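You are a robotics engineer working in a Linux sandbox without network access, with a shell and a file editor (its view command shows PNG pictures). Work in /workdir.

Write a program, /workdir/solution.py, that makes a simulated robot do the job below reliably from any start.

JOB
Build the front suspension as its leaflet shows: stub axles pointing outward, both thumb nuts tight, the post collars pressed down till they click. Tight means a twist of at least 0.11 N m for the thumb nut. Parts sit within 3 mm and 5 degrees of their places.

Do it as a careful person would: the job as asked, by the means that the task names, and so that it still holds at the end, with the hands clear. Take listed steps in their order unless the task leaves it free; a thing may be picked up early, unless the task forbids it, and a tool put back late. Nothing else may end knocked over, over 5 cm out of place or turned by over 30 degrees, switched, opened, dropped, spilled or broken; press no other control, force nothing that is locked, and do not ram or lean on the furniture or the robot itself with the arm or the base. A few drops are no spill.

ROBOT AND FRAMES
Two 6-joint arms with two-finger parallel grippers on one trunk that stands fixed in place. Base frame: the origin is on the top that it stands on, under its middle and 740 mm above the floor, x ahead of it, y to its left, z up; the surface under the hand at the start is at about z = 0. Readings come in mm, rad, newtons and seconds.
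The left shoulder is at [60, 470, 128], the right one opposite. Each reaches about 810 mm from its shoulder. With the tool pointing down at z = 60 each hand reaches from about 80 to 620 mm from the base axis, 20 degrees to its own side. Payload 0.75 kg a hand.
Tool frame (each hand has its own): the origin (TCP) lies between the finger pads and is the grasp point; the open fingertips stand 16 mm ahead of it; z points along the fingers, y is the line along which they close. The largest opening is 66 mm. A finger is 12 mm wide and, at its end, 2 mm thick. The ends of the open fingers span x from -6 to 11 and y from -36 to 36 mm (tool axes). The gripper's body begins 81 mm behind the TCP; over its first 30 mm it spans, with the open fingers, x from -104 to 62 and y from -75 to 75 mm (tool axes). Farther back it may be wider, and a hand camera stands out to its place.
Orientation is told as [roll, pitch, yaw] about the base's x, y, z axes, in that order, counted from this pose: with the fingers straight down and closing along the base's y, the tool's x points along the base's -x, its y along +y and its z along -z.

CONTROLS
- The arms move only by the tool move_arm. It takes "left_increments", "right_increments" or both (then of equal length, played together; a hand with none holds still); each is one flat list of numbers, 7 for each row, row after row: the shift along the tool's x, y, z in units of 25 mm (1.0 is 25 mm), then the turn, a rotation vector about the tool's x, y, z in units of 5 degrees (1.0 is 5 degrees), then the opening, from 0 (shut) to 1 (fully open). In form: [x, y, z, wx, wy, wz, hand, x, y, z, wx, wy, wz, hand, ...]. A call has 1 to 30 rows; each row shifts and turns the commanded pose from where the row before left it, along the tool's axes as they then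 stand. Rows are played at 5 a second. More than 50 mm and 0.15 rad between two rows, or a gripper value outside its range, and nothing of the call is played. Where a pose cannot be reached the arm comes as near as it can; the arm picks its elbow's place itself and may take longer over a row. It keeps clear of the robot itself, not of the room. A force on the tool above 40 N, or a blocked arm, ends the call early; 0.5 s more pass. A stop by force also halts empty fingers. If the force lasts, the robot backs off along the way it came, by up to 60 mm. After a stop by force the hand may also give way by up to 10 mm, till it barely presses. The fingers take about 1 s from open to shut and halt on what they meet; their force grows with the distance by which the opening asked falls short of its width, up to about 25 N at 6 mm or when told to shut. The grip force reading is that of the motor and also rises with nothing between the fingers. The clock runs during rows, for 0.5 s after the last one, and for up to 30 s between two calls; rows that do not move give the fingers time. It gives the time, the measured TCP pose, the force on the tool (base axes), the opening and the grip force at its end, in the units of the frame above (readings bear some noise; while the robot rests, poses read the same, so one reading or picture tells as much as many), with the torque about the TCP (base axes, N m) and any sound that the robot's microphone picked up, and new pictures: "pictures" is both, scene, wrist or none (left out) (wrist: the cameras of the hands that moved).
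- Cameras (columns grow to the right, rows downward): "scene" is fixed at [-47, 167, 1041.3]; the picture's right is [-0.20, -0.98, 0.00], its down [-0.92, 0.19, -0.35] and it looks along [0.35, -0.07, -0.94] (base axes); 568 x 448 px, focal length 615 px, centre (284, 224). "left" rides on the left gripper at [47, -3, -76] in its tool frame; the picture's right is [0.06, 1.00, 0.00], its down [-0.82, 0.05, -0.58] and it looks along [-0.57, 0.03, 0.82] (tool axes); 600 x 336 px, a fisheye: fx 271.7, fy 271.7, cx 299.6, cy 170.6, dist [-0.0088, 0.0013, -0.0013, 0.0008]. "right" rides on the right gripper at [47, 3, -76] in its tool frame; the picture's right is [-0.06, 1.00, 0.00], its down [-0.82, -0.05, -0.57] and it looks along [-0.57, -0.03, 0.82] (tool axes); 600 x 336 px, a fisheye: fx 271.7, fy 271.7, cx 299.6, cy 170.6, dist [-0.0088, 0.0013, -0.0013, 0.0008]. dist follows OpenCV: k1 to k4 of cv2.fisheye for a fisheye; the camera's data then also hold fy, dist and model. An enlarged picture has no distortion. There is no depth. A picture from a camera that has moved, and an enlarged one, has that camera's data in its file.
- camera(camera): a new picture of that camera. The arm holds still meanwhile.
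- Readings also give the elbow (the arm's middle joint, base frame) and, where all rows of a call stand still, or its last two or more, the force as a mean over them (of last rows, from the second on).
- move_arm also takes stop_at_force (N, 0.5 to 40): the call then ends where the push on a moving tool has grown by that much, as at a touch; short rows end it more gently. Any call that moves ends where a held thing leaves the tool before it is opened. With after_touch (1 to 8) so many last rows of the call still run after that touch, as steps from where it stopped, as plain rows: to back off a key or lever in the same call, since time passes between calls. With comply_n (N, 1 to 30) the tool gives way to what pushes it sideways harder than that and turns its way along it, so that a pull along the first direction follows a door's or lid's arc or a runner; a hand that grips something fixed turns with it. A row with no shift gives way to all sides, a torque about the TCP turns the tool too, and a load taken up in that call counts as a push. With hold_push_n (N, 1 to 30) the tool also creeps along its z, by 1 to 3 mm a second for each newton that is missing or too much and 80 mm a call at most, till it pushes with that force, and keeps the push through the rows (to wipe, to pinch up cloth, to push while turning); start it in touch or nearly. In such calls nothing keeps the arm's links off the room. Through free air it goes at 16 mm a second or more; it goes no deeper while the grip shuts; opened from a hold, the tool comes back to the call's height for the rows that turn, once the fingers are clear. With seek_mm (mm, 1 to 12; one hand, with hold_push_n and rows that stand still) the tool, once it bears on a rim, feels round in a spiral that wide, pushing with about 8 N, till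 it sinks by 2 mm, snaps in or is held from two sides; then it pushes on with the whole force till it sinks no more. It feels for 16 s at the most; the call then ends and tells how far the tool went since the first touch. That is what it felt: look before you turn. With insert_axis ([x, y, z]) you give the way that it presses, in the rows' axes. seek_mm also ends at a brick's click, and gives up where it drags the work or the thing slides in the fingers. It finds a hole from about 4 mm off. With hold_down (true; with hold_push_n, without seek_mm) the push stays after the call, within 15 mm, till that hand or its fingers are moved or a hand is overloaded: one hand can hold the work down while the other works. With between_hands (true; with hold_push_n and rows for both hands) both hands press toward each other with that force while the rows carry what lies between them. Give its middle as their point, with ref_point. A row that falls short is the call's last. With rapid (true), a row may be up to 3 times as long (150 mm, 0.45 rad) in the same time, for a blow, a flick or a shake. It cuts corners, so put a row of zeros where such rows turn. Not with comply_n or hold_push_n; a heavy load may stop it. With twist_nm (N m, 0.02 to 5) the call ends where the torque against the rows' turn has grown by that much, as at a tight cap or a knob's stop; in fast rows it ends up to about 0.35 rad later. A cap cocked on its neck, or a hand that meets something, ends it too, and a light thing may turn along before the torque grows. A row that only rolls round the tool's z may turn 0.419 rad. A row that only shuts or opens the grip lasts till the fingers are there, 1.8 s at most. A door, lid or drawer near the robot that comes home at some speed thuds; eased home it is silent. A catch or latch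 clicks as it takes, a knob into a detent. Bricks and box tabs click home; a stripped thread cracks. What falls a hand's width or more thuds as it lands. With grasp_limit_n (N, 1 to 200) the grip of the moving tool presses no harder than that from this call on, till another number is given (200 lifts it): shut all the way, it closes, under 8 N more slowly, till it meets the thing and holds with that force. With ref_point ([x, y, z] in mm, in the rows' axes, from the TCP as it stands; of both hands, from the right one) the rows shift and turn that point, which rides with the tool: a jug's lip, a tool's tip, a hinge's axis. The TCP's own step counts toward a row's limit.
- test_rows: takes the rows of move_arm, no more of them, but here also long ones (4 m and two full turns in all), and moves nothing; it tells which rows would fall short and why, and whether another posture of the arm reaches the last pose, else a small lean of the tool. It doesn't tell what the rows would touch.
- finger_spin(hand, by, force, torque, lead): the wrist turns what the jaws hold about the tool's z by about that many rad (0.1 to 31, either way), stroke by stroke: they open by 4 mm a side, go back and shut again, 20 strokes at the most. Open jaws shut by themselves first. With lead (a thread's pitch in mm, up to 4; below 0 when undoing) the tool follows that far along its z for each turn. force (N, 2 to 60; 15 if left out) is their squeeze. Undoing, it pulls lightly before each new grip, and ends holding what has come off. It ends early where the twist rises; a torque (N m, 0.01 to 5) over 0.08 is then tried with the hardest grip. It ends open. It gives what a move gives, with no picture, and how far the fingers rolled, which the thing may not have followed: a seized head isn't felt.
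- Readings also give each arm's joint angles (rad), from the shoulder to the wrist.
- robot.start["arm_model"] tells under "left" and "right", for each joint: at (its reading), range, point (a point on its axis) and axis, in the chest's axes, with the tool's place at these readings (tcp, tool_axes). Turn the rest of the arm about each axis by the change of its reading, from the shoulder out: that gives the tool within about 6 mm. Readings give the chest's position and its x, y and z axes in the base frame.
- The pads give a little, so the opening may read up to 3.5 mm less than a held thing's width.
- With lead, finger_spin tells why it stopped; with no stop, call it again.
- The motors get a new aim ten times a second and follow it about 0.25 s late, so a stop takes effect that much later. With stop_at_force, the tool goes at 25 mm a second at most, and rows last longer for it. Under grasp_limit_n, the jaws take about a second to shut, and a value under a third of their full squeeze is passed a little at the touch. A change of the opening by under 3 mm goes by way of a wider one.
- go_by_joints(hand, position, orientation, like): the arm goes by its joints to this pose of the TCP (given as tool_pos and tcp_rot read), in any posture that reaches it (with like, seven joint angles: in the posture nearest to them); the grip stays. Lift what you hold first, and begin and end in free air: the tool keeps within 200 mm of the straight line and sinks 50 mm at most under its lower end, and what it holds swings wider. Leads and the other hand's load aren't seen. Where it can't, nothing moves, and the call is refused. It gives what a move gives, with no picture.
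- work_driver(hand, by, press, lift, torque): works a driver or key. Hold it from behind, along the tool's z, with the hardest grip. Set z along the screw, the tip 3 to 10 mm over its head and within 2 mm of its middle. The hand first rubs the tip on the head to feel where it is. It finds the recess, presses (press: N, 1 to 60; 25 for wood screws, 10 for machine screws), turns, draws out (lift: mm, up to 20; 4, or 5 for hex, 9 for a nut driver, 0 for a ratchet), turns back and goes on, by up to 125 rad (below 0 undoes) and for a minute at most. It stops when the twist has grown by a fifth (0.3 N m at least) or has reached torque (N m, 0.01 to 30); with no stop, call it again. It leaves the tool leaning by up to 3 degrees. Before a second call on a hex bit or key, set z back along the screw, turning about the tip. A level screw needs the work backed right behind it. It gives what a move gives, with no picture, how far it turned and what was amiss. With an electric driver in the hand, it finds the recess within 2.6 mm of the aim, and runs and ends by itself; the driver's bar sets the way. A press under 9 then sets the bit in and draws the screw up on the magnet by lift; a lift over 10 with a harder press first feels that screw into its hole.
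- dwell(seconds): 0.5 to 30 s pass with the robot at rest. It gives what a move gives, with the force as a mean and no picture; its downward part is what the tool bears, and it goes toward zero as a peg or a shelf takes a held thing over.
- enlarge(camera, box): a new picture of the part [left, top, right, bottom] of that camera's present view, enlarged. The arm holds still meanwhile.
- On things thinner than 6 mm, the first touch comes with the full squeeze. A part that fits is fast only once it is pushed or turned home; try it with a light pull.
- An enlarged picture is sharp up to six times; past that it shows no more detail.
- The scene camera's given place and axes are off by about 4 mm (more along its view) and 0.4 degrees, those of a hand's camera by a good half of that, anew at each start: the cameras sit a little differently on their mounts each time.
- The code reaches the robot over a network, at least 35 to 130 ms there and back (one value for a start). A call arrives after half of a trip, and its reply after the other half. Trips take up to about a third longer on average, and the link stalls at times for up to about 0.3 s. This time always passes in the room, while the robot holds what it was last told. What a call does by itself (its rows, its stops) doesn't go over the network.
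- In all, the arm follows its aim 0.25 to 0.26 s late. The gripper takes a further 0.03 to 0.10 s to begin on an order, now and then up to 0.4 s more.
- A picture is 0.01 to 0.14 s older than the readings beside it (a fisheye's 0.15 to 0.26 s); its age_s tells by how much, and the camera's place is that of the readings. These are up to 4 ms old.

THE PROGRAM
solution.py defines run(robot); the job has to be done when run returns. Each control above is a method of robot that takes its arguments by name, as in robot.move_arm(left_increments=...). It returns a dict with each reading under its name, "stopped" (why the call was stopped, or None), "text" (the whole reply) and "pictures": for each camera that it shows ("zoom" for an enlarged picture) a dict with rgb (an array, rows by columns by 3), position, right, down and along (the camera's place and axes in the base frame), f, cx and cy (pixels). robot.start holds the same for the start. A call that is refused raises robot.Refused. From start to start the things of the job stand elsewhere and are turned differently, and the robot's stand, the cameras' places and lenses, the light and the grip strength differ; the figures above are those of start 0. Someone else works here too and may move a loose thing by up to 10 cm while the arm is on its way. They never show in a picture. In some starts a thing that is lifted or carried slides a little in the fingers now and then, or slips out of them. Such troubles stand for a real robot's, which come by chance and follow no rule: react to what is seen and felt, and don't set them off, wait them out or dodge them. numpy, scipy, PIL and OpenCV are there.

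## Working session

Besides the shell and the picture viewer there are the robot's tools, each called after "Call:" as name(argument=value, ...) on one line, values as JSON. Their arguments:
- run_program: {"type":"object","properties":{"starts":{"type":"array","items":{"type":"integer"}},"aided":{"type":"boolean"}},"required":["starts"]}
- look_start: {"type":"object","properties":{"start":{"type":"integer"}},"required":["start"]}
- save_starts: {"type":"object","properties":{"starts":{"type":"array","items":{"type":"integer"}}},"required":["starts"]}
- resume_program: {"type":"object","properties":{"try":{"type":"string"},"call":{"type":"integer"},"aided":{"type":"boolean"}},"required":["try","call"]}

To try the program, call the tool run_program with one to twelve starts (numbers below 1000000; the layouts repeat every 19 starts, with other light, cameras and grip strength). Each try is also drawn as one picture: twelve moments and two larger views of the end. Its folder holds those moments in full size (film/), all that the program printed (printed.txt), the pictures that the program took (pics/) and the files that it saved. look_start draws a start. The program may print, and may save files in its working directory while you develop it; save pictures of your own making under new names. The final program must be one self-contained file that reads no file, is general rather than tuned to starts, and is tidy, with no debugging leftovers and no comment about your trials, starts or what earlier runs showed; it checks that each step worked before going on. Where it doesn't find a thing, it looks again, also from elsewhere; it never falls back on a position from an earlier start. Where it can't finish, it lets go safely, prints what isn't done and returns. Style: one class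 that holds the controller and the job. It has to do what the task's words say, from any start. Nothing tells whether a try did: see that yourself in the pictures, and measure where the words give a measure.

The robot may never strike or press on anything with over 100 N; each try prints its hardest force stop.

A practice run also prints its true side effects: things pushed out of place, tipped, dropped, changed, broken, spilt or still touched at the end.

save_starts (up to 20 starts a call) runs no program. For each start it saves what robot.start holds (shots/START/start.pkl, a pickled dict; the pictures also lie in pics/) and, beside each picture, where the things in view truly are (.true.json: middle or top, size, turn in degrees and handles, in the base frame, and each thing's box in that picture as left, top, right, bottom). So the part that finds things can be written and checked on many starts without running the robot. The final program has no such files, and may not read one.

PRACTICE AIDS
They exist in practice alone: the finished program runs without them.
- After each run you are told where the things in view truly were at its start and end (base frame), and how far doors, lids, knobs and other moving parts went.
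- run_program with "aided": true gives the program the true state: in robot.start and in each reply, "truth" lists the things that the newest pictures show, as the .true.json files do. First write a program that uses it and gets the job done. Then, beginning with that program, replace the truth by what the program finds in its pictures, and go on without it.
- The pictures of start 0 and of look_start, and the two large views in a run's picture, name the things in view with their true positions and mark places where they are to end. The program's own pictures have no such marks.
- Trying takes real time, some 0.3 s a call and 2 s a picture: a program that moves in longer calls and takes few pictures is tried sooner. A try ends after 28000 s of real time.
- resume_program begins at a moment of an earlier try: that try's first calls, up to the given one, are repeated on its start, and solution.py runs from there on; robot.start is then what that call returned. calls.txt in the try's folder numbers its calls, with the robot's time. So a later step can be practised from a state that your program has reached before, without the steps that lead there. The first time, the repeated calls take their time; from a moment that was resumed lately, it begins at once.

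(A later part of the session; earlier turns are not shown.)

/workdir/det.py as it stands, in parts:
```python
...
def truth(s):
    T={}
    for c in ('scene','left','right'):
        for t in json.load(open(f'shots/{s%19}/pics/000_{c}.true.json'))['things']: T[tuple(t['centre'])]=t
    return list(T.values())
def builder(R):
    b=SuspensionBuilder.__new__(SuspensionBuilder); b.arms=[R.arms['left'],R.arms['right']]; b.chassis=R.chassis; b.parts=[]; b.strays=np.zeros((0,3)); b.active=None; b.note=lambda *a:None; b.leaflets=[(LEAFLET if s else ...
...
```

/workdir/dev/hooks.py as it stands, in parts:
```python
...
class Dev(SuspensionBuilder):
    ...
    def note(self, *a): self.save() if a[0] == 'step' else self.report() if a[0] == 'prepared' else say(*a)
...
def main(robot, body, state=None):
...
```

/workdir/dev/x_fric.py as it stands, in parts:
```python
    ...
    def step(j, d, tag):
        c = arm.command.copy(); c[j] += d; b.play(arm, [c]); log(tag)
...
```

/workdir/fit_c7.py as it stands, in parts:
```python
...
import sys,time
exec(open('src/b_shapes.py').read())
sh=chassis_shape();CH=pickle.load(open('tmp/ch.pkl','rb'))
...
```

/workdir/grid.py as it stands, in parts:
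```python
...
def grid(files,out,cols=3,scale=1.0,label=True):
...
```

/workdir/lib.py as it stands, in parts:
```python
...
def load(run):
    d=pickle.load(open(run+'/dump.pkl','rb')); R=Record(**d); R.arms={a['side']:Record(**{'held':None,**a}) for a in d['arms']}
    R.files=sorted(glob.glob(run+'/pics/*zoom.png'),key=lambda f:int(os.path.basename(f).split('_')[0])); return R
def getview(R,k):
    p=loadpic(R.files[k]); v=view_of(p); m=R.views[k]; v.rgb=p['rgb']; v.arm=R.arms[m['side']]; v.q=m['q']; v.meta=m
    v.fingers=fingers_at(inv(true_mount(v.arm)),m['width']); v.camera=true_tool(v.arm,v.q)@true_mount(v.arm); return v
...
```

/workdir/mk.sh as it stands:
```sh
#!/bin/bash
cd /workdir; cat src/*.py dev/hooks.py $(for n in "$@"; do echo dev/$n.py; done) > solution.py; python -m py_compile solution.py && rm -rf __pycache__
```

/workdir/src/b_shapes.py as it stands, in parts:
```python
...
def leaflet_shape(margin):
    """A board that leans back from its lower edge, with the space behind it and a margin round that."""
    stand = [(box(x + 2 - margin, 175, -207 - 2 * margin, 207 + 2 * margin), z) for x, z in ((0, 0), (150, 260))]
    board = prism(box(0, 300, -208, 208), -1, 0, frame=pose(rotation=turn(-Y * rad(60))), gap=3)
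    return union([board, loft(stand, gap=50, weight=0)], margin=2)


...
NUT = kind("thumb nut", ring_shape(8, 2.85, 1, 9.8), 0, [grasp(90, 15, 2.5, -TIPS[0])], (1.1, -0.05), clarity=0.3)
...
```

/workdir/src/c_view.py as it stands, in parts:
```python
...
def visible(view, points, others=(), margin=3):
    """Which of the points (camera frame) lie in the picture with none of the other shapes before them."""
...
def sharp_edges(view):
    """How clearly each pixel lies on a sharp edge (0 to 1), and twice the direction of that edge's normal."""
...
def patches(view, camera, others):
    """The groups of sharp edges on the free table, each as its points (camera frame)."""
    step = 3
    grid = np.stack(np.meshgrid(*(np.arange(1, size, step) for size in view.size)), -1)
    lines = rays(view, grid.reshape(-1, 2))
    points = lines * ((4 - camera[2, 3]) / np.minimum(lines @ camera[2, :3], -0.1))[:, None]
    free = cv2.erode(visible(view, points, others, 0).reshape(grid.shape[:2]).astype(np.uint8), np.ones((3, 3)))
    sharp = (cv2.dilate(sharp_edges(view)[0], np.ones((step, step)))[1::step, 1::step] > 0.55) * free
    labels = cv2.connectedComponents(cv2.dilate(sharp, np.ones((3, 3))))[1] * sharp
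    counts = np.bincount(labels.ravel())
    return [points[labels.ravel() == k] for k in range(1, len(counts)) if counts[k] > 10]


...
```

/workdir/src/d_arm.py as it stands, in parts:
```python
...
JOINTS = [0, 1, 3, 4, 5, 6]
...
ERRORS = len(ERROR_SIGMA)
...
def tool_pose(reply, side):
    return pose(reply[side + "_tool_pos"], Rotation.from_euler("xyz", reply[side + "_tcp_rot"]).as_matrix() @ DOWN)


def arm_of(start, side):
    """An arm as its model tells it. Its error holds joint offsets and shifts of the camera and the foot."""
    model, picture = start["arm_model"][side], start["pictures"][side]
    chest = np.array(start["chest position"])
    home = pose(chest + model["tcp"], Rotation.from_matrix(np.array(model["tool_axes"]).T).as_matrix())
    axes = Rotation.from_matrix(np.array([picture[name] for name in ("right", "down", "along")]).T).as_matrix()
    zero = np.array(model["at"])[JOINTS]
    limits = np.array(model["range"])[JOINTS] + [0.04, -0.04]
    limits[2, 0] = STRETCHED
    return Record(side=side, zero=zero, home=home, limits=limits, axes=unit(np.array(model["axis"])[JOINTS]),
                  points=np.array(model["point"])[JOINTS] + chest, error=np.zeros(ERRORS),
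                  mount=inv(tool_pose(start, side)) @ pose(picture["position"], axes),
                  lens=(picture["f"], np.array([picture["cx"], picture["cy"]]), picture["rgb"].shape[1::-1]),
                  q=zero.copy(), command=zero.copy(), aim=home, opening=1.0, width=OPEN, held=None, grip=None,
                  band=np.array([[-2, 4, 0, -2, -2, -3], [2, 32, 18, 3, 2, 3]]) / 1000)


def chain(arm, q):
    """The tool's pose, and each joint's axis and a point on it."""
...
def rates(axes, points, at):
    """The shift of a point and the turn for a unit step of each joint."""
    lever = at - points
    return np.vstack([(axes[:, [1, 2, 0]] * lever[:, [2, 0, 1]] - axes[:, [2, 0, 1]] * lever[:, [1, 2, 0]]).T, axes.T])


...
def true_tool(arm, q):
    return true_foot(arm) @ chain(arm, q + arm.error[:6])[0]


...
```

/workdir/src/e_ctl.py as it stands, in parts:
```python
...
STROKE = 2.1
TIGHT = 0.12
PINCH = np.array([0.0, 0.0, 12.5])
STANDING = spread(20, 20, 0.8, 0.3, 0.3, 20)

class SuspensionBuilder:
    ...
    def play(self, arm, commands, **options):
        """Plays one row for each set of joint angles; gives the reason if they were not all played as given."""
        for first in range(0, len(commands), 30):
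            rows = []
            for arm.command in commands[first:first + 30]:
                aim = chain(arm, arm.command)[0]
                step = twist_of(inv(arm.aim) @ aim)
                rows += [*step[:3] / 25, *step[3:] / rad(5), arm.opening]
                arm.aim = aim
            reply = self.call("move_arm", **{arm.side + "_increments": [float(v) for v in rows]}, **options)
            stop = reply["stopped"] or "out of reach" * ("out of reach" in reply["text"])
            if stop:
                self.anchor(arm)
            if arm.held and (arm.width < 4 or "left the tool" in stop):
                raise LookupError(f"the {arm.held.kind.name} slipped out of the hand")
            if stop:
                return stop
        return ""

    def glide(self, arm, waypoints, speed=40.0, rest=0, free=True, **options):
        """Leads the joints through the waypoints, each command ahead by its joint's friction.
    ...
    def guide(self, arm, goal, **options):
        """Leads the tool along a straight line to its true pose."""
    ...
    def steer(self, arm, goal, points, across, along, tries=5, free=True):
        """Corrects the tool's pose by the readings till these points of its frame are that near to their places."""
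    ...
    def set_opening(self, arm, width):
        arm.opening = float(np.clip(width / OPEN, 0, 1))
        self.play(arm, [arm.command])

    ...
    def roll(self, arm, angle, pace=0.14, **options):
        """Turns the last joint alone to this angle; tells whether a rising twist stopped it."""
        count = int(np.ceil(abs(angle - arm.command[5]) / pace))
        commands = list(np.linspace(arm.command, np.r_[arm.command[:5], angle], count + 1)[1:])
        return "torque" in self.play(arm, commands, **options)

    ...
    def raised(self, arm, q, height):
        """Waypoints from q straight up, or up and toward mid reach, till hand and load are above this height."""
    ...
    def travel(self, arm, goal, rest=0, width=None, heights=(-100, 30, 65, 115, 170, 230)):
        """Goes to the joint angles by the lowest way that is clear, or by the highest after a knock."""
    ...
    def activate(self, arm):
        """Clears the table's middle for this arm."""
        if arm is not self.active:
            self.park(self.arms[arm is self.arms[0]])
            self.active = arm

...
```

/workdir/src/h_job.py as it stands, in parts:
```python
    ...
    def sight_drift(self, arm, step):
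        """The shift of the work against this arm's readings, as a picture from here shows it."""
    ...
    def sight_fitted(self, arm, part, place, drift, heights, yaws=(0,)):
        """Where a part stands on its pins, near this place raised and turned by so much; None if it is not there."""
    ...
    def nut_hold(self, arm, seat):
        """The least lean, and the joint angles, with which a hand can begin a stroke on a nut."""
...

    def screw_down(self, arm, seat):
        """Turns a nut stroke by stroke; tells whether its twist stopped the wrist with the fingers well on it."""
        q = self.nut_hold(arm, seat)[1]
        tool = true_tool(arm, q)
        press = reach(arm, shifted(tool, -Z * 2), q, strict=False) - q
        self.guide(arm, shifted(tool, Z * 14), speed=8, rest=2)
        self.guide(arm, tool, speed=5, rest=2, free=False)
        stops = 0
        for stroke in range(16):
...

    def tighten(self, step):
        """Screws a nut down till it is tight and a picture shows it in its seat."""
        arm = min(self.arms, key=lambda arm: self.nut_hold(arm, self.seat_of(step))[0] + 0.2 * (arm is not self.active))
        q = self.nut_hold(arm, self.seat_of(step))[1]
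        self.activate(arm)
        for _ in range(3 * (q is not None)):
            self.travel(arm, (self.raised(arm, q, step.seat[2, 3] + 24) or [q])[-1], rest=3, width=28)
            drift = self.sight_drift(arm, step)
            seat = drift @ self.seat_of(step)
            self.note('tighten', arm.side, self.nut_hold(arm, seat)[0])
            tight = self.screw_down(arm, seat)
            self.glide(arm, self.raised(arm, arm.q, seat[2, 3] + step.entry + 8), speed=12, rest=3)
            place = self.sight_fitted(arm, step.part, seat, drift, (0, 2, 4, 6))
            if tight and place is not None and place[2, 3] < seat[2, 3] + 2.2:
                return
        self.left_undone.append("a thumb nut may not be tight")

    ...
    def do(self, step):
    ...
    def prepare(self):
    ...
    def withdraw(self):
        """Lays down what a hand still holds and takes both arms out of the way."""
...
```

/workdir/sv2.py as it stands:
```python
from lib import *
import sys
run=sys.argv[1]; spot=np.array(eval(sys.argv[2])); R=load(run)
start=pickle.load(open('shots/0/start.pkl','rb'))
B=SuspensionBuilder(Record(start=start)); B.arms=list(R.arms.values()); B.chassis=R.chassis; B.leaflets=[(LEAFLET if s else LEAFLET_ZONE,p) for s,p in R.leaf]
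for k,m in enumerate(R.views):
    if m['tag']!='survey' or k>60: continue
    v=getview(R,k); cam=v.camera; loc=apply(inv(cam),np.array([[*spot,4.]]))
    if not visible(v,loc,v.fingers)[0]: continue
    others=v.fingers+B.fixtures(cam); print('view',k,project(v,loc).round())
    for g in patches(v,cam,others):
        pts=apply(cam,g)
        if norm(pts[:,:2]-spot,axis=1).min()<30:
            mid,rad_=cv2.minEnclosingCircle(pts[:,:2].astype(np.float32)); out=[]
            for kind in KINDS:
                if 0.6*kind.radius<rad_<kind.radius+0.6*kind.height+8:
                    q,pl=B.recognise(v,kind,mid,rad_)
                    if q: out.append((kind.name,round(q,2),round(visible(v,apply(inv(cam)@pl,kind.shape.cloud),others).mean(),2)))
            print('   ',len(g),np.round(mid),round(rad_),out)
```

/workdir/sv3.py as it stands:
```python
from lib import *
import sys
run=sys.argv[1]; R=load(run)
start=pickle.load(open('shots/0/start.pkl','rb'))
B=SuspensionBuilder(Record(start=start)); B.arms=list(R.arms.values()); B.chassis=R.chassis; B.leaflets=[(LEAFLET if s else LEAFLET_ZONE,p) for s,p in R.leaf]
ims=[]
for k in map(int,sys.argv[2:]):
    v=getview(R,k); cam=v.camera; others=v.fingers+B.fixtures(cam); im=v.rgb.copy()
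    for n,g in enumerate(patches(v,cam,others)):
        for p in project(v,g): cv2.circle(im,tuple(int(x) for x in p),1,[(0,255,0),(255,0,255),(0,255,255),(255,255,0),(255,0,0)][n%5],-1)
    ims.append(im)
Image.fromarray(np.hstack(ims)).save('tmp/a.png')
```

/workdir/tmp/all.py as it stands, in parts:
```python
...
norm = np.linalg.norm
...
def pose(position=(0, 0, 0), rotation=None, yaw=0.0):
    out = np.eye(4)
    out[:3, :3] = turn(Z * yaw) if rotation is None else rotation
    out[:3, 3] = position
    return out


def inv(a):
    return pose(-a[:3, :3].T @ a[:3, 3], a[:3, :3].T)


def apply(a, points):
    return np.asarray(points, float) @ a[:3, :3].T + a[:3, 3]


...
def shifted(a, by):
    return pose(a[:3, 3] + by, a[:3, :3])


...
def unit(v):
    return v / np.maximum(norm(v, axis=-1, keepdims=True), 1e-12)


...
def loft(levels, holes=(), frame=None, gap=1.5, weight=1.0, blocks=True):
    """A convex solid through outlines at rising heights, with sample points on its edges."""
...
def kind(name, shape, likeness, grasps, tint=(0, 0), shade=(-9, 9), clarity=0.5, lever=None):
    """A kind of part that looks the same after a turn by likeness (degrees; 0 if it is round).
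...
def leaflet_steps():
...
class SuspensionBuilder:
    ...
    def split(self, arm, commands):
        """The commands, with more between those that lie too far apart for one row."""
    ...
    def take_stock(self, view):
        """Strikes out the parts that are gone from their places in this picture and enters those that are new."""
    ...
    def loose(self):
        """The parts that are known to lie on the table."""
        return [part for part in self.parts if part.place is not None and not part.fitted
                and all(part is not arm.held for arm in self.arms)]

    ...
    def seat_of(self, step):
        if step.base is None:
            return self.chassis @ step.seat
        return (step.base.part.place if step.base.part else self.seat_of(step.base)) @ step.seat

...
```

View /workdir/tmp/a.png

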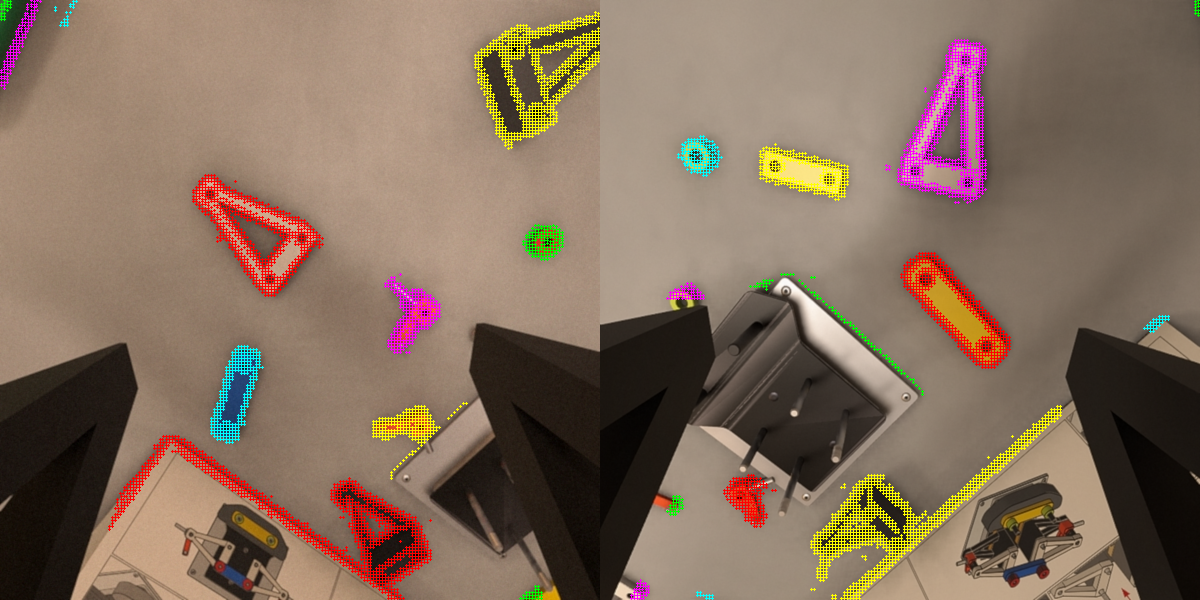

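```bash
cd /workdir; export OMP_NUM_THREADS=1; python - <<'E'
s=open('src/c_view.py').read()
old=s[s.index("    points = lines * ((4 - camera"):s.index("    sharp = (cv2.dilate(sharp_edges(view)[0]")]
new='''    points, table = (lines * ((height - camera[2, 3]) / np.minimum(lines @ camera[2, :3], -0.1))[:, None] for height in (4, -2))
    free = cv2.erode(visible(view, table, others, 0).reshape(grid.shape[:2]).astype(np.uint8), np.ones((5, 5)))
'''
open('src/c_view.py','w').write(s.replace(old,new))
E
python sv3.py runs/026_start64 16 24; cat det.py | head -30; cat > sv4.py <<'E'
from det import *
for run in sys.argv[1:]:
    R=load(run); b=builder(R); b.steps=leaflet_steps(); b.parts=[Record(kind=s.kind,place=None,fitted=False,failures=[],quality=0,clear=False) for s in b.steps]
    n=0; N=0
    for k,m in enumerate(R.views):
        if m['tag']!='survey' or any(x[2:]==(True,) for x in m['parts']): continue
        N+=1
        if all(p.place is not None for p in b.parts): continue
        b.take_stock(getview(R,k)); n+=1
    T=truth(int(run.split('start')[1])); print(run,n,'of',N,'views, missing',[p.kind.name for p in b.parts if p.place is None],'off',[(p.kind.name,p.place[:2,3].round()) for p in b.loose() if not any(t['name']==p.kind.name and norm(apply(p.place,p.kind.middle)[:2]-t['centre'][:2])<20 for t in T)],flush=True)
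E
time python sv4.py runs/026_* runs/022_*
```

```text
from lib import *
import sys,time
def truth(s):
    T={}
    for c in ('scene','left','right'):
        for t in json.load(open(f'shots/{s%19}/pics/000_{c}.true.json'))['things']: T[tuple(t['centre'])]=t
    return list(T.values())
def builder(R):
    b=SuspensionBuilder.__new__(SuspensionBuilder); b.arms=[R.arms['left'],R.arms['right']]; b.chassis=R.chassis; b.parts=[]; b.strays=np.zeros((0,3)); b.active=None; b.note=lambda *a:None; b.leaflets=[(LEAFLET if s else LEAFLET_ZONE,p) for s,p in R.leaf] if hasattr(R,'leaf') else [(LEAFLET_ZONE,pose(R.chassis[:3,3]+(130,y,0))) for y in LEAFLET_SIDES]; return b
if __name__=='__main__':
  out=[]
  for run in sys.argv[2:]:
    R=load(run); T=truth(int(run.split('start')[1])); b=builder(R); t0=time.time()
    for k,m in enumerate(R.views):
        if m['tag']!='survey': continue
        v=getview(R,k); cam=v.camera
        for pts in patches(v,cam,v.fingers+b.fixtures(cam)):
            c,r=cv2.minEnclosingCircle(pts[:,:2].astype(np.float32)); c=np.array(c)
            t=min(T,key=lambda t:norm(c-t['centre'][:2])); d=norm(c-t['centre'][:2]); name=t['name'] if d<22 else '?'
            res=[]
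            for kd in KINDS:
                sh=kd.shape; size=cv2.minEnclosingCircle(sh.corners[:,:2].astype(np.float32))
                if not (0.6*size[1]<r<size[1]+0.6*sh.middle[2]*2+8): continue
                G=[pose((*c,0),yaw=y)@pose((-size[0][0],-size[0][1],0)) for y in rad(np.arange(0,kd.likeness or 1,7.5))]
                f=hunt(v,cam,sh,G,spread(20,20,1,.3,.3,20),6+0.5*sh.middle[2]*2+max(0,r-size[1]))
                vis=visible(v,apply(f.place,sh.cloud),v.fingers+b.fixtures(cam)).mean()
                res.append((kd.name,f.quality,vis,tint_of(v,sh,f.place),cam@f.place))
            out.append((run,k,name,c,r,len(pts),res))
    print(run,time.time()-t0,flush=True)
  pickle.dump(out,open(sys.argv[1],'wb'))
runs/026_start58 9 of 20 views, missing [] off [('post collar', array([277.,  91.]))]
runs/026_start64 27 of 27 views, missing [] off [('post collar', array([260.,  16.]))]
runs/022_start38 6 of 6 views, missing [] off [('post collar', array([281.,   5.]))]
runs/022_start39 8 of 31 views, missing [] off [('post collar', array([278.,  91.]))]
runs/022_start42 9 of 9 views, missing [] off [('post collar', array([179., -86.]))]
runs/022_start45 11 of 11 views, missing ['lower wishbone'] off [('post collar', array([260.,  16.]))]
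runs/022_start46 7 of 7 views, missing ['lower wishbone'] off [('kingpin spring', array([162., -90.])), ('kingpin spring', array([185., 187.]))]
runs/022_start49 8 of 22 views, missing [] off [('post collar', array([157., 195.]))]
runs/022_start50 6 of 6 views, missing [] off [('post collar', array([276., 154.]))]
runs/022_start52 11 of 11 views, missing [] off [('post collar', array([248., 112.]))]
runs/022_start55 9 of 15 views, missing [] off [('post collar', array([244., -84.]))]
runs/022_start56 7 of 7 views, missing ['lower wishbone'] off [('foam bumper', array([436., 324.])), ('post collar', array([105., -70.]))]
real	6m2.224s
user	6m1.603s
sys	0m0.468s
```

View /workdir/tmp/a.png

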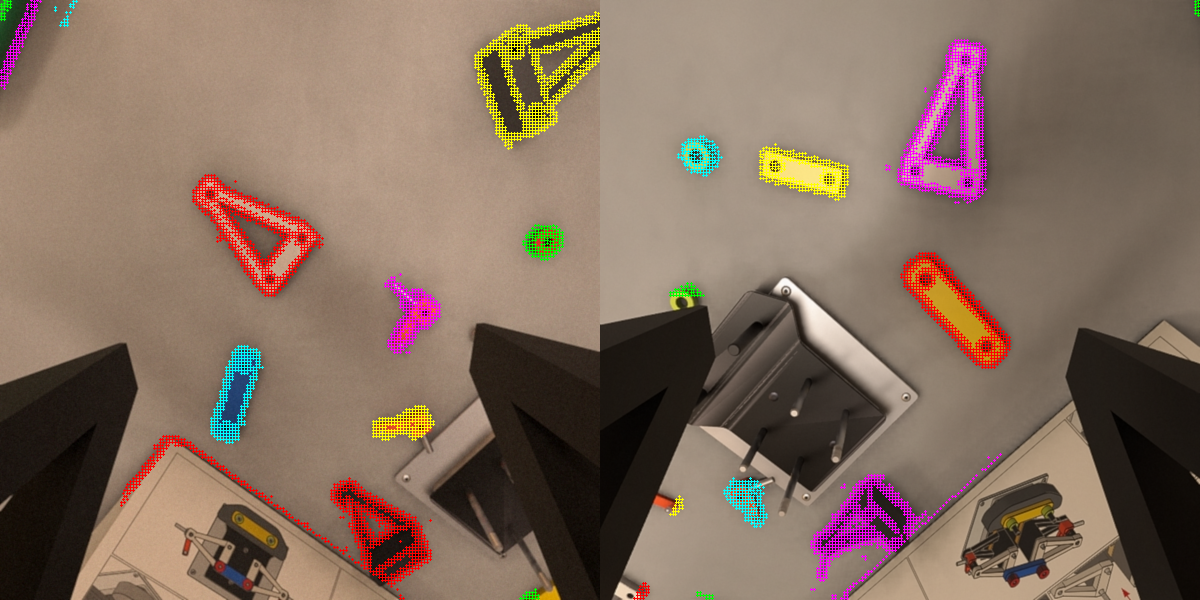

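```bash
cd /workdir; sed -n 1,256p src/a_geom.py | grep -n -A22 -E "^def (union|hidden_by|distance|edges_of)" | cut -d- -f2- | cut -c1-170
```

```text
204:def union(solids, margin=0.25):
    """A rigid shape of solids, with those edge samples that lie on its surface."""
    owner = np.concatenate([np.full(len(s.point), k) for k, s in enumerate(solids)])
    points = np.concatenate([s.point for s in solids])
    keep = np.concatenate([s.weight for s in solids]) > 0
    blocking = [(k, s) for k, s in enumerate(solids) if s.blocks]
    for k, solid in blocking:
        keep &= (owner == k) | (depth(solid, points) > 0.08)
    shape = Record(blocking=blocking, owner=owner[keep], margin=margin,
                   corners=np.concatenate([s.corners for s in solids]),
                   holes=np.array([hole for s in solids for hole in s.holes]))
    for name in ("point", "tangent", "first", "second", "weight"):
        setattr(shape, name, np.concatenate([getattr(s, name) for s in solids])[keep])
    shape.crease = (shape.first * shape.second).sum(1) < np.cos(rad(28))
    shape.middle = (shape.corners.min(0) + shape.corners.max(0)) / 2
    shape.radius = norm(shape.corners - shape.middle, axis=1).max()
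    rim = shape.crease & (shape.second[:, 2] > 0.99) | (shape.first[:, 2] > 0.99) & shape.crease
    shape.top = shape.point[rim] + np.cross(Z, shape.tangent[rim]) * np.where(shape.first[rim, 2:] > 0.99, -1.2, 1.2)
    shape.cloud = points[np.unique(np.round(points / 3), axis=0, return_index=True)[1]]
    return shape


226:def hidden_by(shape, place, points, margin=0.0):
    """Which of the points a shape at this place hides from an eye at the origin."""
    back = inv(place)
    local = apply(back, points)
    return np.any([shadowed(solid, local, back[:3, 3], shape.margin + margin) for _, solid in shape.blocking], axis=0)


233:def distance(shape, place, points):
    local = apply(inv(place), points)
    return np.min([depth(solid, local) for _, solid in shape.blocking], axis=0)


def with_columns(points):
    """The points, and columns down to the table from the highest of them: what a hand has to come down past."""
    points = points[np.argsort(-points[:, 2])]
    tops = points[np.unique(np.round(points[:, :2] / 3), axis=0, return_index=True)[1]]
    below = np.concatenate([tops - Z * drop for drop in range(7, 95, 7)])
    return np.r_[points, below[below[:, 2] > 0]]


246:def edges_of(shape, eye):
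    """The indices of the edge samples that an eye sees, and which of them lie on a contour."""
    ray = eye - shape.point
    first, second = (ray * shape.first).sum(1) > 0, (ray * shape.second).sum(1) > 0
    seen = np.flatnonzero((first ^ second) | (first & shape.crease))
    if len(shape.blocking) > 1:
        points, owner = shape.point[seen], shape.owner[seen]
        seen = seen[~np.any([shadowed(s, points, eye, 0.02) & (owner != k) for k, s in shape.blocking], axis=0)]
    return seen, (first ^ second)[seen]
```

```bash
cd /workdir; export OMP_NUM_THREADS=1; python - <<'E'
def sub(f,old,new,cnt=1):
    s=open(f).read(); assert s.count(old)>=1,(f,old); open(f,'w').write(s.replace(old,new))
sub('src/b_shapes.py','loft(stand, gap=50, weight=0)], margin=2)','loft(stand, gap=50, weight=0)], margin=6)')
sub('src/d_arm.py','''    return Record(side=side, zero=zero, home=home, limits=limits, axes=unit(np.array(model["axis"])[JOINTS]),
                  points=np.array(model["point"])[JOINTS] + chest, error=np.zeros(ERRORS),
                  mount=inv(tool_pose(start, side)) @ pose(picture["position"], axes),''','''    axes = np.vstack([unit(np.array(model["axis"])[JOINTS[:5]]), home[:3, 2]])
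    points = np.vstack([np.array(model["point"])[JOINTS[:5]] + chest, home[:3, 3]])
    return Record(side=side, zero=zero, home=home, limits=limits, axes=axes, points=points, error=np.zeros(ERRORS),
                  mount=inv(tool_pose(start, side)) @ pose(picture["position"], facing),''')
sub('src/d_arm.py','    axes = Rotation.from_matrix(np.array([picture[name]','    facing = Rotation.from_matrix(np.array([picture[name]')
sub('src/e_ctl.py','[float(v) for v in rows]','[round(float(v), 7) for v in rows]')
s=open('src/h_job.py').read()
a=s.index('    def screw_down(self'); b=s.index('    def tighten(self')
s=s[:a]+'''    def stroke(self, arm):
        """Pinches a nut, turns it once while pressing it on to its thread and lets go; tells whether it is tight."""
        self.set_opening(arm, 0)
        if arm.width < 10:
            raise LookupError("the thumb nut is not on its screw")
        tool, axes, points = chain(arm, arm.q)
        easy = np.r_[(arm.q - arm.band.mean(0))[:2], arm.command[2:5]]
        self.note('pinch', apply(inv(self.dbg) @ true_tool(arm, arm.q), PINCH), arm.width, (arm.band * 1000).round()[:, 1:3].ravel(), self.reply[arm.side + '_gripper_force'])
        self.play(arm, [np.r_[easy - PRESS * rates(axes, points, tool[:3, 3])[2, :5], arm.command[5]]] * 2)
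        self.note('press', apply(inv(self.dbg) @ true_tool(arm, arm.q), PINCH))
        tight = self.roll(arm, -STROKE, twist_nm=0.08)
        self.note('rolled', apply(inv(self.dbg) @ true_tool(arm, arm.q), PINCH), arm.q[5], arm.width)
        self.play(arm, [np.r_[easy, arm.command[5]]] * 2)
        if tight:
            tight = self.roll(arm, arm.q[5] - 0.7, pace=0.05, twist_nm=TIGHT)
            self.play(arm, [np.r_[easy, arm.command[5]]] * 2)
        if tight:
            self.roll(arm, arm.q[5] - 0.4, pace=0.04, twist_nm=1.25 * TIGHT)
            self.play(arm, [np.r_[easy, arm.q[5]]] * 2)
        self.note('stroke', apply(inv(self.dbg) @ true_tool(arm, arm.q), PINCH), arm.q[5], arm.width, tight)
        self.set_opening(arm, 28)
        return tight

    def screw_down(self, arm, seat):
        """Turns a nut stroke by stroke; tells whether two strokes running found it tight."""
        tool = true_tool(arm, self.nut_hold(arm, seat)[1])
        self.dbg = seat
        self.guide(arm, shifted(tool, Z * 14), speed=8, rest=2)
        self.guide(arm, tool, speed=5, rest=2, free=False)
        tight = 0
        for _ in range(14):
            if self.steer(arm, tool, PINCH[None], 1.0, 1.5, tries=2, free=False) or \\
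                    self.steer(arm, tool, PINCH[None], 2.0, 2.0, tries=5, free=False):
                tight = (tight + 1) * self.stroke(arm)
                if tight == 2:
                    return True
                self.roll(arm, STROKE, pace=0.4)
            else: self.note('off', apply(inv(seat) @ true_tool(arm, arm.q), PINCH))
        return False

'''+s[b:]
open('src/h_job.py','w').write(s)
sub('src/e_ctl.py','TIGHT = 0.12\n','TIGHT = 0.12\nPRESS = 4e-5\n')
E
python sv2.py runs/026_start64 455,-39
cat > dev/x_nut3.py <<'E'
def body(b):
    b.parts = [p for p in b.parts if p.kind is NUT]; steps = [s for s in b.steps if s.kind is NUT]
    for p in b.parts: p.clear = True
    b.plan_clearing = lambda part: None
    b.prepare()
    for s in steps: b.do(s)
    b.withdraw()
def tighten(self, step):
    arm = min(self.arms, key=lambda arm: self.nut_hold(arm, self.seat_of(step))[0] + 0.2 * (arm is not self.active))
    q = self.nut_hold(arm, self.seat_of(step))[1]
    self.activate(arm)
    self.travel(arm, (self.raised(arm, q, step.seat[2, 3] + 24) or [q])[-1], rest=3, width=28)
    drift = self.sight_drift(arm, step)
    seat = self.dbg = drift @ self.seat_of(step)
    self.note('tighten', arm.side, self.nut_hold(arm, seat)[0], q[2])
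    tool = true_tool(arm, self.nut_hold(arm, seat)[1])
    self.guide(arm, shifted(tool, Z * 14), speed=8, rest=2)
    self.guide(arm, tool, speed=5, rest=2, free=False)
    for _ in range(4):
        if self.steer(arm, tool, PINCH[None], 1.0, 1.5, tries=2, free=False) or self.steer(arm, tool, PINCH[None], 2.0, 2.0, tries=5, free=False):
            self.stroke(arm); self.roll(arm, STROKE, pace=0.4)
            self.note('back', apply(inv(seat) @ true_tool(arm, arm.q), PINCH))
        else: self.note('off', apply(inv(seat) @ true_tool(arm, arm.q), PINCH))
    self.glide(arm, self.raised(arm, arm.q, seat[2, 3] + step.entry + 8), speed=12, rest=3)
    self.sight_fitted(arm, step.part, seat, drift, (0, 2, 4, 6))
Dev.tighten = tighten
def run(robot): main(robot, body)
E
./mk.sh x_nut3
```

```text
view 16 [[370. 521.]]
    487 [462. -30.] 55 [('lower wishbone', np.float64(0.66), np.float64(1.0))]
view 17 [[ 44. 589.]]
    158 [464. -16.] 37 []
view 24 [[257. 525.]]
    519 [461. -51.] 62 [('lower wishbone', np.float64(0.65), np.float64(1.0))]
view 29 [[455. 475.]]
    303 [452. -54.] 52 [('lower wishbone', np.float64(0.69), np.float64(0.76))]
view 33 [[180. 568.]]
    437 [456. -44.] 38 [('lower wishbone', np.float64(0.64), np.float64(0.61))]
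view 41 [[298. 281.]]
    942 [451. -25.] 54 [('lower wishbone', np.float64(0.63), np.float64(1.0))]
```

Call:
run_program(starts=[58,64,36,46,55,49,50,52])

```text
start 58: the program ran to its end; ended at 88 s after 40 calls; force stops 0; side effects: none; picture: runs/028_start58/film.png
truly, at the start (base frame, mm): riser block middle [461.0, 72.0, 4.0], turned -92.0 degrees; lower wishbone middle [383.0, 167.0, 23.0], turned -116.0 degrees; left steering block middle [174.0, 99.0, 9.0], turned 27.0 degrees; kingpin spring middle [350.0, 356.0, 6.0], turned -80.0 degrees; upper wishbone middle [269.0, 225.0, 4.0], turned 73.0 degrees; riser block middle [165.0, 20.0, 4.0], turned 65.0 degrees; lower wishbone middle [90.0, -141.0, 23.0], turned -38.0 degrees; right steering block middle [368.0, -159.0, 9.0], turned -44.0 degrees; kingpin spring middle [279.0, -68.0, 6.0], turned 45.0 degrees; upper wishbone middle [217.0, -172.0, 4.0], turned -117.0 degrees; cross brace middle [396.0, -327.0, 4.0], turned -57.0 degrees; foam bumper middle [531.0, 319.0, 11.0], turned 16.0 degrees; bumper plate middle [457.0, -60.0, 4.0], turned -65.0 degrees; thumb nut middle [226.0, 39.0, 6.0], turned -109.0 degrees; post collar middle [278.0, 136.0, 5.0], turned -107.0 degrees; thumb nut middle [180.0, -94.0, 6.0], turned -98.0 degrees
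truly, at the end (base frame, mm): riser block middle [461.0, 72.0, 4.0], turned -92.0 degrees; lower wishbone middle [383.0, 167.0, 23.0], turned -116.0 degrees; left steering block middle [174.0, 99.0, 9.0], turned 27.0 degrees; kingpin spring middle [350.0, 356.0, 6.0], turned -80.0 degrees; upper wishbone middle [269.0, 225.0, 4.0], turned 73.0 degrees; riser block middle [165.0, 20.0, 4.0], turned 65.0 degrees; lower wishbone middle [90.0, -141.0, 23.0], turned -38.0 degrees; right steering block middle [368.0, -159.0, 9.0], turned -44.0 degrees; kingpin spring middle [279.0, -68.0, 6.0], turned 45.0 degrees; upper wishbone middle [217.0, -172.0, 4.0], turned -117.0 degrees; cross brace middle [396.0, -327.0, 4.0], turned -57.0 degrees; foam bumper middle [531.0, 319.0, 11.0], turned 16.0 degrees; bumper plate middle [457.0, -60.0, 4.0], turned -65.0 degrees; thumb nut middle [226.0, 39.0, 6.0], turned -109.0 degrees; post collar middle [278.0, 136.0, 5.0], turned -107.0 degrees; thumb nut middle [180.0, -94.0, 6.0], turned -98.0 degrees
wall 106 cpu 14

start 64: the program ran to its end; ended at 110 s after 54 calls; force stops 0; side effects: none; picture: runs/028_start64/film.png
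truly, at the start (base frame, mm): riser block middle [269.0, 125.0, 4.0], turned 120.0 degrees; lower wishbone middle [455.0, -39.0, 23.0], turned -99.0 degrees; left steering block middle [386.0, -70.0, 9.0], turned -114.0 degrees; kingpin spring middle [307.0, 303.0, 6.0], turned -159.0 degrees; upper wishbone middle [314.0, 204.0, 4.0], turned 122.0 degrees; riser block middle [165.0, -27.0, 4.0], turned -48.0 degrees; lower wishbone middle [171.0, -168.0, 23.0], turned 160.0 degrees; right steering block middle [326.0, -135.0, 9.0], turned -89.0 degrees; kingpin spring middle [300.0, -84.0, 6.0], turned 12.0 degrees; upper wishbone middle [347.0, -244.0, 4.0], turned -89.0 degrees; cross brace middle [441.0, -183.0, 4.0], turned -158.0 degrees; foam bumper middle [418.0, 379.0, 11.0], turned -150.0 degrees; bumper plate middle [394.0, 130.0, 4.0], turned -3.0 degrees; thumb nut middle [203.0, 217.0, 6.0], turned -65.0 degrees; post collar middle [220.0, 91.0, 5.0], turned 143.0 degrees; thumb nut middle [235.0, -100.0, 6.0], turned -89.0 degrees
truly, at the end (base frame, mm): riser block middle [269.0, 125.0, 4.0], turned 120.0 degrees; lower wishbone middle [455.0, -39.0, 23.0], turned -99.0 degrees; left steering block middle [386.0, -70.0, 9.0], turned -114.0 degrees; kingpin spring middle [307.0, 303.0, 6.0], turned -159.0 degrees; upper wishbone middle [314.0, 204.0, 4.0], turned 122.0 degrees; riser block middle [165.0, -27.0, 4.0], turned -48.0 degrees; lower wishbone middle [171.0, -168.0, 23.0], turned 160.0 degrees; right steering block middle [326.0, -135.0, 9.0], turned -89.0 degrees; kingpin spring middle [300.0, -84.0, 6.0], turned 12.0 degrees; upper wishbone middle [347.0, -244.0, 4.0], turned -89.0 degrees; cross brace middle [441.0, -183.0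, 4.0], turned -158.0 degrees; foam bumper middle [418.0, 379.0, 11.0], turned -150.0 degrees; bumper plate middle [394.0, 130.0, 4.0], turned -3.0 degrees; thumb nut middle [203.0, 217.0, 6.0], turned -65.0 degrees; post collar middle [220.0, 91.0, 5.0], turned 143.0 degrees; thumb nut middle [235.0, -100.0, 6.0], turned -89.0 degrees
wall 123 cpu 16

start 36: the program ran to its end; ended at 21 s after 10 calls; force stops 0; side effects: none; picture: runs/028_start36/film.png
truly, at the start (base frame, mm): riser block middle [292.0, -101.0, 4.0], turned -30.0 degrees; lower wishbone middle [302.0, 179.0, 23.0], turned 18.0 degrees; left steering block middle [160.0, 298.0, 9.0], turned 106.0 degrees; kingpin spring middle [255.0, 103.0, 6.0], turned 5.0 degrees; upper wishbone middle [377.0, 322.0, 4.0], turned 100.0 degrees; riser block middle [142.0, -146.0, 4.0], turned 89.0 degrees; lower wishbone middle [174.0, -289.0, 23.0], turned -175.0 degrees; right steering block middle [396.0, -131.0, 9.0], turned -83.0 degrees; kingpin spring middle [548.0, -241.0, 6.0], turned -148.0 degrees; upper wishbone middle [387.0, -246.0, 4.0], turned -114.0 degrees; cross brace middle [264.0, -182.0, 4.0], turned 162.0 degrees; foam bumper middle [475.0, 402.0, 11.0], turned -60.0 degrees; bumper plate middle [475.0, -343.0, 4.0], turned 43.0 degrees; thumb nut middle [151.0, 34.0, 6.0], turned 158.0 degrees; post collar middle [187.0, 92.0, 5.0], turned -68.0 degrees; thumb nut middle [343.0, -131.0, 6.0], turned -61.0 degrees
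truly, at the end (base frame, mm): riser block middle [292.0, -101.0, 4.0], turned -30.0 degrees; lower wishbone middle [302.0, 179.0, 23.0], turned 18.0 degrees; left steering block middle [160.0, 298.0, 9.0], turned 106.0 degrees; kingpin spring middle [255.0, 103.0, 6.0], turned 5.0 degrees; upper wishbone middle [377.0, 322.0, 4.0], turned 100.0 degrees; riser block middle [142.0, -146.0, 4.0], turned 89.0 degrees; lower wishbone middle [174.0, -289.0, 23.0], turned -175.0 degrees; right steering block middle [396.0, -131.0, 9.0], turned -83.0 degrees; kingpin spring middle [548.0, -241.0, 6.0], turned -148.0 degrees; upper wishbone middle [387.0, -246.0, 4.0], turned -114.0 degrees; cross brace middle [264.0, -182.0, 4.0], turned 162.0 degrees; foam bumper middle [475.0, 402.0, 11.0], turned -60.0 degrees; bumper plate middle [475.0, -343.0, 4.0], turned 43.0 degrees; thumb nut middle [151.0, 34.0, 6.0], turned 158.0 degrees; post collar middle [187.0, 92.0, 5.0], turned -68.0 degrees; thumb nut middle [343.0, -131.0, 6.0], turned -61.0 degrees
wall 34 cpu 7

start 46: the program ran to its end; ended at 22 s after 10 calls; force stops 0; side effects: none; picture: runs/028_start46/film.png
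truly, at the start (base frame, mm): riser block middle [234.0, 173.0, 4.0], turned 5.0 degrees; lower wishbone middle [-29.0, 125.0, 23.0], turned -174.0 degrees; left steering block middle [291.0, 119.0, 9.0], turned -26.0 degrees; kingpin spring middle [184.0, 187.0, 6.0], turned -129.0 degrees; upper wishbone middle [209.0, 279.0, 4.0], turned 70.0 degrees; riser block middle [17.0, -240.0, 4.0], turned -171.0 degrees; lower wishbone middle [147.0, -310.0, 23.0], turned -123.0 degrees; right steering block middle [183.0, -190.0, 9.0], turned -175.0 degrees; kingpin spring middle [162.0, -90.0, 6.0], turned -179.0 degrees; upper wishbone middle [324.0, -184.0, 4.0], turned -100.0 degrees; cross brace middle [257.0, -88.0, 4.0], turned -171.0 degrees; foam bumper middle [327.0, 386.0, 11.0], turned -79.0 degrees; bumper plate middle [452.0, -248.0, 4.0], turned -14.0 degrees; post collar middle [179.0, 104.0, 5.0], turned -120.0 degrees; thumb nut middle [245.0, -276.0, 6.0], turned 156.0 degrees; post collar middle [103.0, -57.0, 5.0], turned -113.0 degrees
truly, at the end (base frame, mm): riser block middle [234.0, 173.0, 4.0], turned 5.0 degrees; lower wishbone middle [-29.0, 125.0, 23.0], turned -174.0 degrees; left steering block middle [291.0, 119.0, 9.0], turned -26.0 degrees; kingpin spring middle [184.0, 187.0, 6.0], turned -129.0 degrees; upper wishbone middle [209.0, 279.0, 4.0], turned 70.0 degrees; riser block middle [17.0, -240.0, 4.0], turned -171.0 degrees; lower wishbone middle [147.0, -310.0, 23.0], turned -123.0 degrees; right steering block middle [183.0, -190.0, 9.0], turned -175.0 degrees; kingpin spring middle [162.0, -90.0, 6.0], turned -179.0 degrees; upper wishbone middle [324.0, -184.0, 4.0], turned -100.0 degrees; cross brace middle [257.0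, -88.0, 4.0], turned -171.0 degrees; foam bumper middle [327.0, 386.0, 11.0], turned -79.0 degrees; bumper plate middle [452.0, -248.0, 4.0], turned -14.0 degrees; post collar middle [179.0, 104.0, 5.0], turned -120.0 degrees; thumb nut middle [245.0, -276.0, 6.0], turned 156.0 degrees; post collar middle [103.0, -57.0, 5.0], turned -113.0 degrees
wall 34 cpu 7

start 55: the program ran to its end; ended at 21 s after 10 calls; force stops 0; side effects: none; picture: runs/028_start55/film.png
truly, at the start (base frame, mm): riser block middle [292.0, -101.0, 4.0], turned -30.0 degrees; lower wishbone middle [302.0, 179.0, 23.0], turned 18.0 degrees; left steering block middle [161.0, 298.0, 9.0], turned 106.0 degrees; kingpin spring middle [255.0, 102.0, 6.0], turned 5.0 degrees; upper wishbone middle [378.0, 321.0, 4.0], turned 100.0 degrees; riser block middle [142.0, -146.0, 4.0], turned 89.0 degrees; lower wishbone middle [174.0, -289.0, 23.0], turned -175.0 degrees; right steering block middle [396.0, -131.0, 9.0], turned -83.0 degrees; kingpin spring middle [548.0, -241.0, 6.0], turned -148.0 degrees; upper wishbone middle [387.0, -246.0, 4.0], turned -114.0 degrees; cross brace middle [264.0, -182.0, 4.0], turned 162.0 degrees; foam bumper middle [475.0, 401.0, 11.0], turned -60.0 degrees; bumper plate middle [475.0, -343.0, 4.0], turned 43.0 degrees; thumb nut middle [151.0, 34.0, 6.0], turned 158.0 degrees; post collar middle [187.0, 92.0, 5.0], turned -68.0 degrees; thumb nut middle [342.0, -131.0, 6.0], turned -61.0 degrees
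truly, at the end (base frame, mm): riser block middle [292.0, -101.0, 4.0], turned -30.0 degrees; lower wishbone middle [302.0, 179.0, 23.0], turned 18.0 degrees; left steering block middle [161.0, 298.0, 9.0], turned 106.0 degrees; kingpin spring middle [255.0, 102.0, 6.0], turned 5.0 degrees; upper wishbone middle [378.0, 321.0, 4.0], turned 100.0 degrees; riser block middle [142.0, -146.0, 4.0], turned 89.0 degrees; lower wishbone middle [174.0, -289.0, 23.0], turned -175.0 degrees; right steering block middle [396.0, -131.0, 9.0], turned -83.0 degrees; kingpin spring middle [548.0, -241.0, 6.0], turned -148.0 degrees; upper wishbone middle [387.0, -246.0, 4.0], turned -114.0 degrees; cross brace middle [264.0, -182.0, 4.0], turned 162.0 degrees; foam bumper middle [475.0, 401.0, 11.0], turned -60.0 degrees; bumper plate middle [475.0, -343.0, 4.0], turned 43.0 degrees; thumb nut middle [151.0, 34.0, 6.0], turned 158.0 degrees; post collar middle [187.0, 92.0, 5.0], turned -68.0 degrees; thumb nut middle [342.0, -131.0, 6.0], turned -61.0 degrees
wall 32 cpu 7

start 49: the program ran to its end; ended at 232 s after 234 calls; force stops 0; side effects: none; picture: runs/028_start49/film.png
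truly, at the start (base frame, mm): riser block middle [208.0, 87.0, 4.0], turned 154.0 degrees; lower wishbone middle [378.0, 283.0, 23.0], turned -131.0 degrees; left steering block middle [220.0, 384.0, 9.0], turned 85.0 degrees; kingpin spring middle [414.0, 155.0, 6.0], turned -27.0 degrees; upper wishbone middle [288.0, 363.0, 4.0], turned 90.0 degrees; riser block middle [285.0, 28.0, 4.0], turned 121.0 degrees; lower wishbone middle [195.0, -202.0, 23.0], turned 6.0 degrees; right steering block middle [194.0, -117.0, 9.0], turned -132.0 degrees; kingpin spring middle [391.0, -147.0, 6.0], turned 56.0 degrees; upper wishbone middle [321.0, -105.0, 4.0], turned -75.0 degrees; cross brace middle [108.0, 27.0, 4.0], turned -152.0 degrees; foam bumper middle [448.0, 422.0, 11.0], turned 12.0 degrees; bumper plate middle [380.0, 84.0, 4.0], turned 93.0 degrees; thumb nut middle [76.0, 172.0, 6.0], turned -160.0 degrees; post collar middle [240.0, 274.0, 5.0], turned 175.0 degrees; thumb nut middle [156.0, 86.0, 6.0], turned 149.0 degrees
truly, at the end (base frame, mm): riser block middle [208.0, 87.0, 4.0], turned 154.0 degrees; lower wishbone middle [378.0, 283.0, 23.0], turned -131.0 degrees; left steering block middle [220.0, 384.0, 9.0], turned 85.0 degrees; kingpin spring middle [414.0, 155.0, 6.0], turned -27.0 degrees; upper wishbone middle [288.0, 363.0, 4.0], turned 90.0 degrees; riser block middle [285.0, 28.0, 4.0], turned 121.0 degrees; lower wishbone middle [195.0, -202.0, 23.0], turned 6.0 degrees; right steering block middle [194.0, -117.0, 9.0], turned -132.0 degrees; kingpin spring middle [391.0, -147.0, 6.0], turned 56.0 degrees; upper wishbone middle [321.0, -105.0, 4.0], turned -75.0 degrees; cross brace middle [108.0, 27.0, 4.0], turned -152.0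 degrees; foam bumper middle [448.0, 422.0, 11.0], turned 12.0 degrees; bumper plate middle [380.0, 84.0, 4.0], turned 93.0 degrees; thumb nut middle [76.0, 172.0, 6.0], turned -160.0 degrees; post collar middle [240.0, 274.0, 5.0], turned 175.0 degrees; thumb nut middle [156.0, 86.0, 6.0], turned 149.0 degrees
CRASH Traceback (most recent call last): |   File "solution.py", line 1702, in main |     body(B) |     ~~~~^^^ |   File "solution.py", line 1711, in body |     b.prepare() |     ~~~~~~~~~^^ |   File "solution.py", line 1598, in prepare |     self.calibrate(arm) |     ~~~~~~~~~~~~~~^^^^^ |   File "solution.py", line 1060, in calibrate |     raise RuntimeError(f"the {arm.side} camera does not see the chassis clearly") | RuntimeError: the left camera does not see the chassis clearly | 
wall 276 cpu 40

start 50: the program ran to its end; ended at 29 s after 18 calls; force stops 0; side effects: none; picture: runs/028_start50/film.png
truly, at the start (base frame, mm): riser block middle [189.0, 200.0, 4.0], turned 78.0 degrees; lower wishbone middle [162.0, 340.0, 23.0], turned 136.0 degrees; left steering block middle [262.0, -137.0, 9.0], turned -90.0 degrees; kingpin spring middle [79.0, 53.0, 6.0], turned 128.0 degrees; upper wishbone middle [329.0, 237.0, 4.0], turned 110.0 degrees; riser block middle [409.0, -201.0, 4.0], turned -30.0 degrees; lower wishbone middle [62.0, -160.0, 23.0], turned -88.0 degrees; right steering block middle [204.0, -216.0, 9.0], turned 76.0 degrees; kingpin spring middle [208.0, -4.0, 6.0], turned -140.0 degrees; upper wishbone middle [280.0, -236.0, 4.0], turned -119.0 degrees; cross brace middle [535.0, -204.0, 4.0], turned -178.0 degrees; foam bumper middle [312.0, 365.0, 11.0], turned -67.0 degrees; bumper plate middle [369.0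, -125.0, 4.0], turned 155.0 degrees; thumb nut middle [135.0, 45.0, 6.0], turned 78.0 degrees; post collar middle [166.0, 80.0, 5.0], turned -66.0 degrees; thumb nut middle [98.0, -85.0, 6.0], turned -63.0 degrees
truly, at the end (base frame, mm): riser block middle [189.0, 200.0, 4.0], turned 78.0 degrees; lower wishbone middle [162.0, 340.0, 23.0], turned 136.0 degrees; left steering block middle [262.0, -137.0, 9.0], turned -90.0 degrees; kingpin spring middle [79.0, 53.0, 6.0], turned 128.0 degrees; upper wishbone middle [329.0, 237.0, 4.0], turned 110.0 degrees; riser block middle [409.0, -201.0, 4.0], turned -30.0 degrees; lower wishbone middle [62.0, -160.0, 23.0], turned -88.0 degrees; right steering block middle [204.0, -216.0, 9.0], turned 76.0 degrees; kingpin spring middle [208.0, -4.0, 6.0], turned -140.0 degrees; upper wishbone middle [280.0, -236.0, 4.0], turned -119.0 degrees; cross brace middle [535.0, -204.0, 4.0], turned -178.0 degrees; foam bumper middle [312.0, 365.0, 11.0], turned -67.0 degrees; bumper plate middle [369.0, -125.0, 4.0], turned 155.0 degrees; thumb nut middle [135.0, 45.0, 6.0], turned 78.0 degrees; post collar middle [166.0, 80.0, 5.0], turned -66.0 degrees; thumb nut middle [98.0, -85.0, 6.0], turned -63.0 degrees
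wall 53 cpu 7

start 52: the program ran to its end; ended at 96 s after 46 calls; force stops 0; side effects: none; picture: runs/028_start52/film.png
truly, at the start (base frame, mm): riser block middle [309.0, 135.0, 4.0], turned -15.0 degrees; lower wishbone middle [275.0, 348.0, 23.0], turned 47.0 degrees; left steering block middle [463.0, 186.0, 9.0], turned 27.0 degrees; kingpin spring middle [477.0, -17.0, 6.0], turned -178.0 degrees; upper wishbone middle [377.0, 346.0, 4.0], turned 108.0 degrees; riser block middle [285.0, 252.0, 4.0], turned 112.0 degrees; lower wishbone middle [165.0, -204.0, 23.0], turned 124.0 degrees; right steering block middle [391.0, -262.0, 9.0], turned 121.0 degrees; kingpin spring middle [298.0, 45.0, 6.0], turned 166.0 degrees; upper wishbone middle [463.0, -117.0, 4.0], turned -94.0 degrees; cross brace middle [114.0, 3.0, 4.0], turned -2.0 degrees; foam bumper middle [581.0, 368.0, 11.0], turned -21.0 degrees; bumper plate middle [352.0, -78.0, 4.0], turned 166.0 degrees; thumb nut middle [336.0, 239.0, 6.0], turned -64.0 degrees; post collar middle [275.0, -3.0, 5.0], turned -80.0 degrees; thumb nut middle [262.0, -78.0, 6.0], turned -62.0 degrees
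truly, at the end (base frame, mm): riser block middle [309.0, 135.0, 4.0], turned -15.0 degrees; lower wishbone middle [275.0, 348.0, 23.0], turned 47.0 degrees; left steering block middle [463.0, 186.0, 9.0], turned 27.0 degrees; kingpin spring middle [477.0, -17.0, 6.0], turned -178.0 degrees; upper wishbone middle [377.0, 346.0, 4.0], turned 108.0 degrees; riser block middle [285.0, 252.0, 4.0], turned 112.0 degrees; lower wishbone middle [165.0, -204.0, 23.0], turned 124.0 degrees; right steering block middle [391.0, -262.0, 9.0], turned 121.0 degrees; kingpin spring middle [298.0, 45.0, 6.0], turned 166.0 degrees; upper wishbone middle [463.0, -117.0, 4.0], turned -94.0 degrees; cross brace middle [114.0, 3.0, 4.0], turned -2.0 degrees; foam bumper middle [581.0, 368.0, 11.0], turned -21.0 degrees; bumper plate middle [352.0, -78.0, 4.0], turned 166.0 degrees; thumb nut middle [336.0, 239.0, 6.0], turned -64.0 degrees; post collar middle [275.0, -3.0, 5.0], turned -80.0 degrees; thumb nut middle [262.0, -78.0, 6.0], turned -62.0 degrees
wall 109 cpu 15
```

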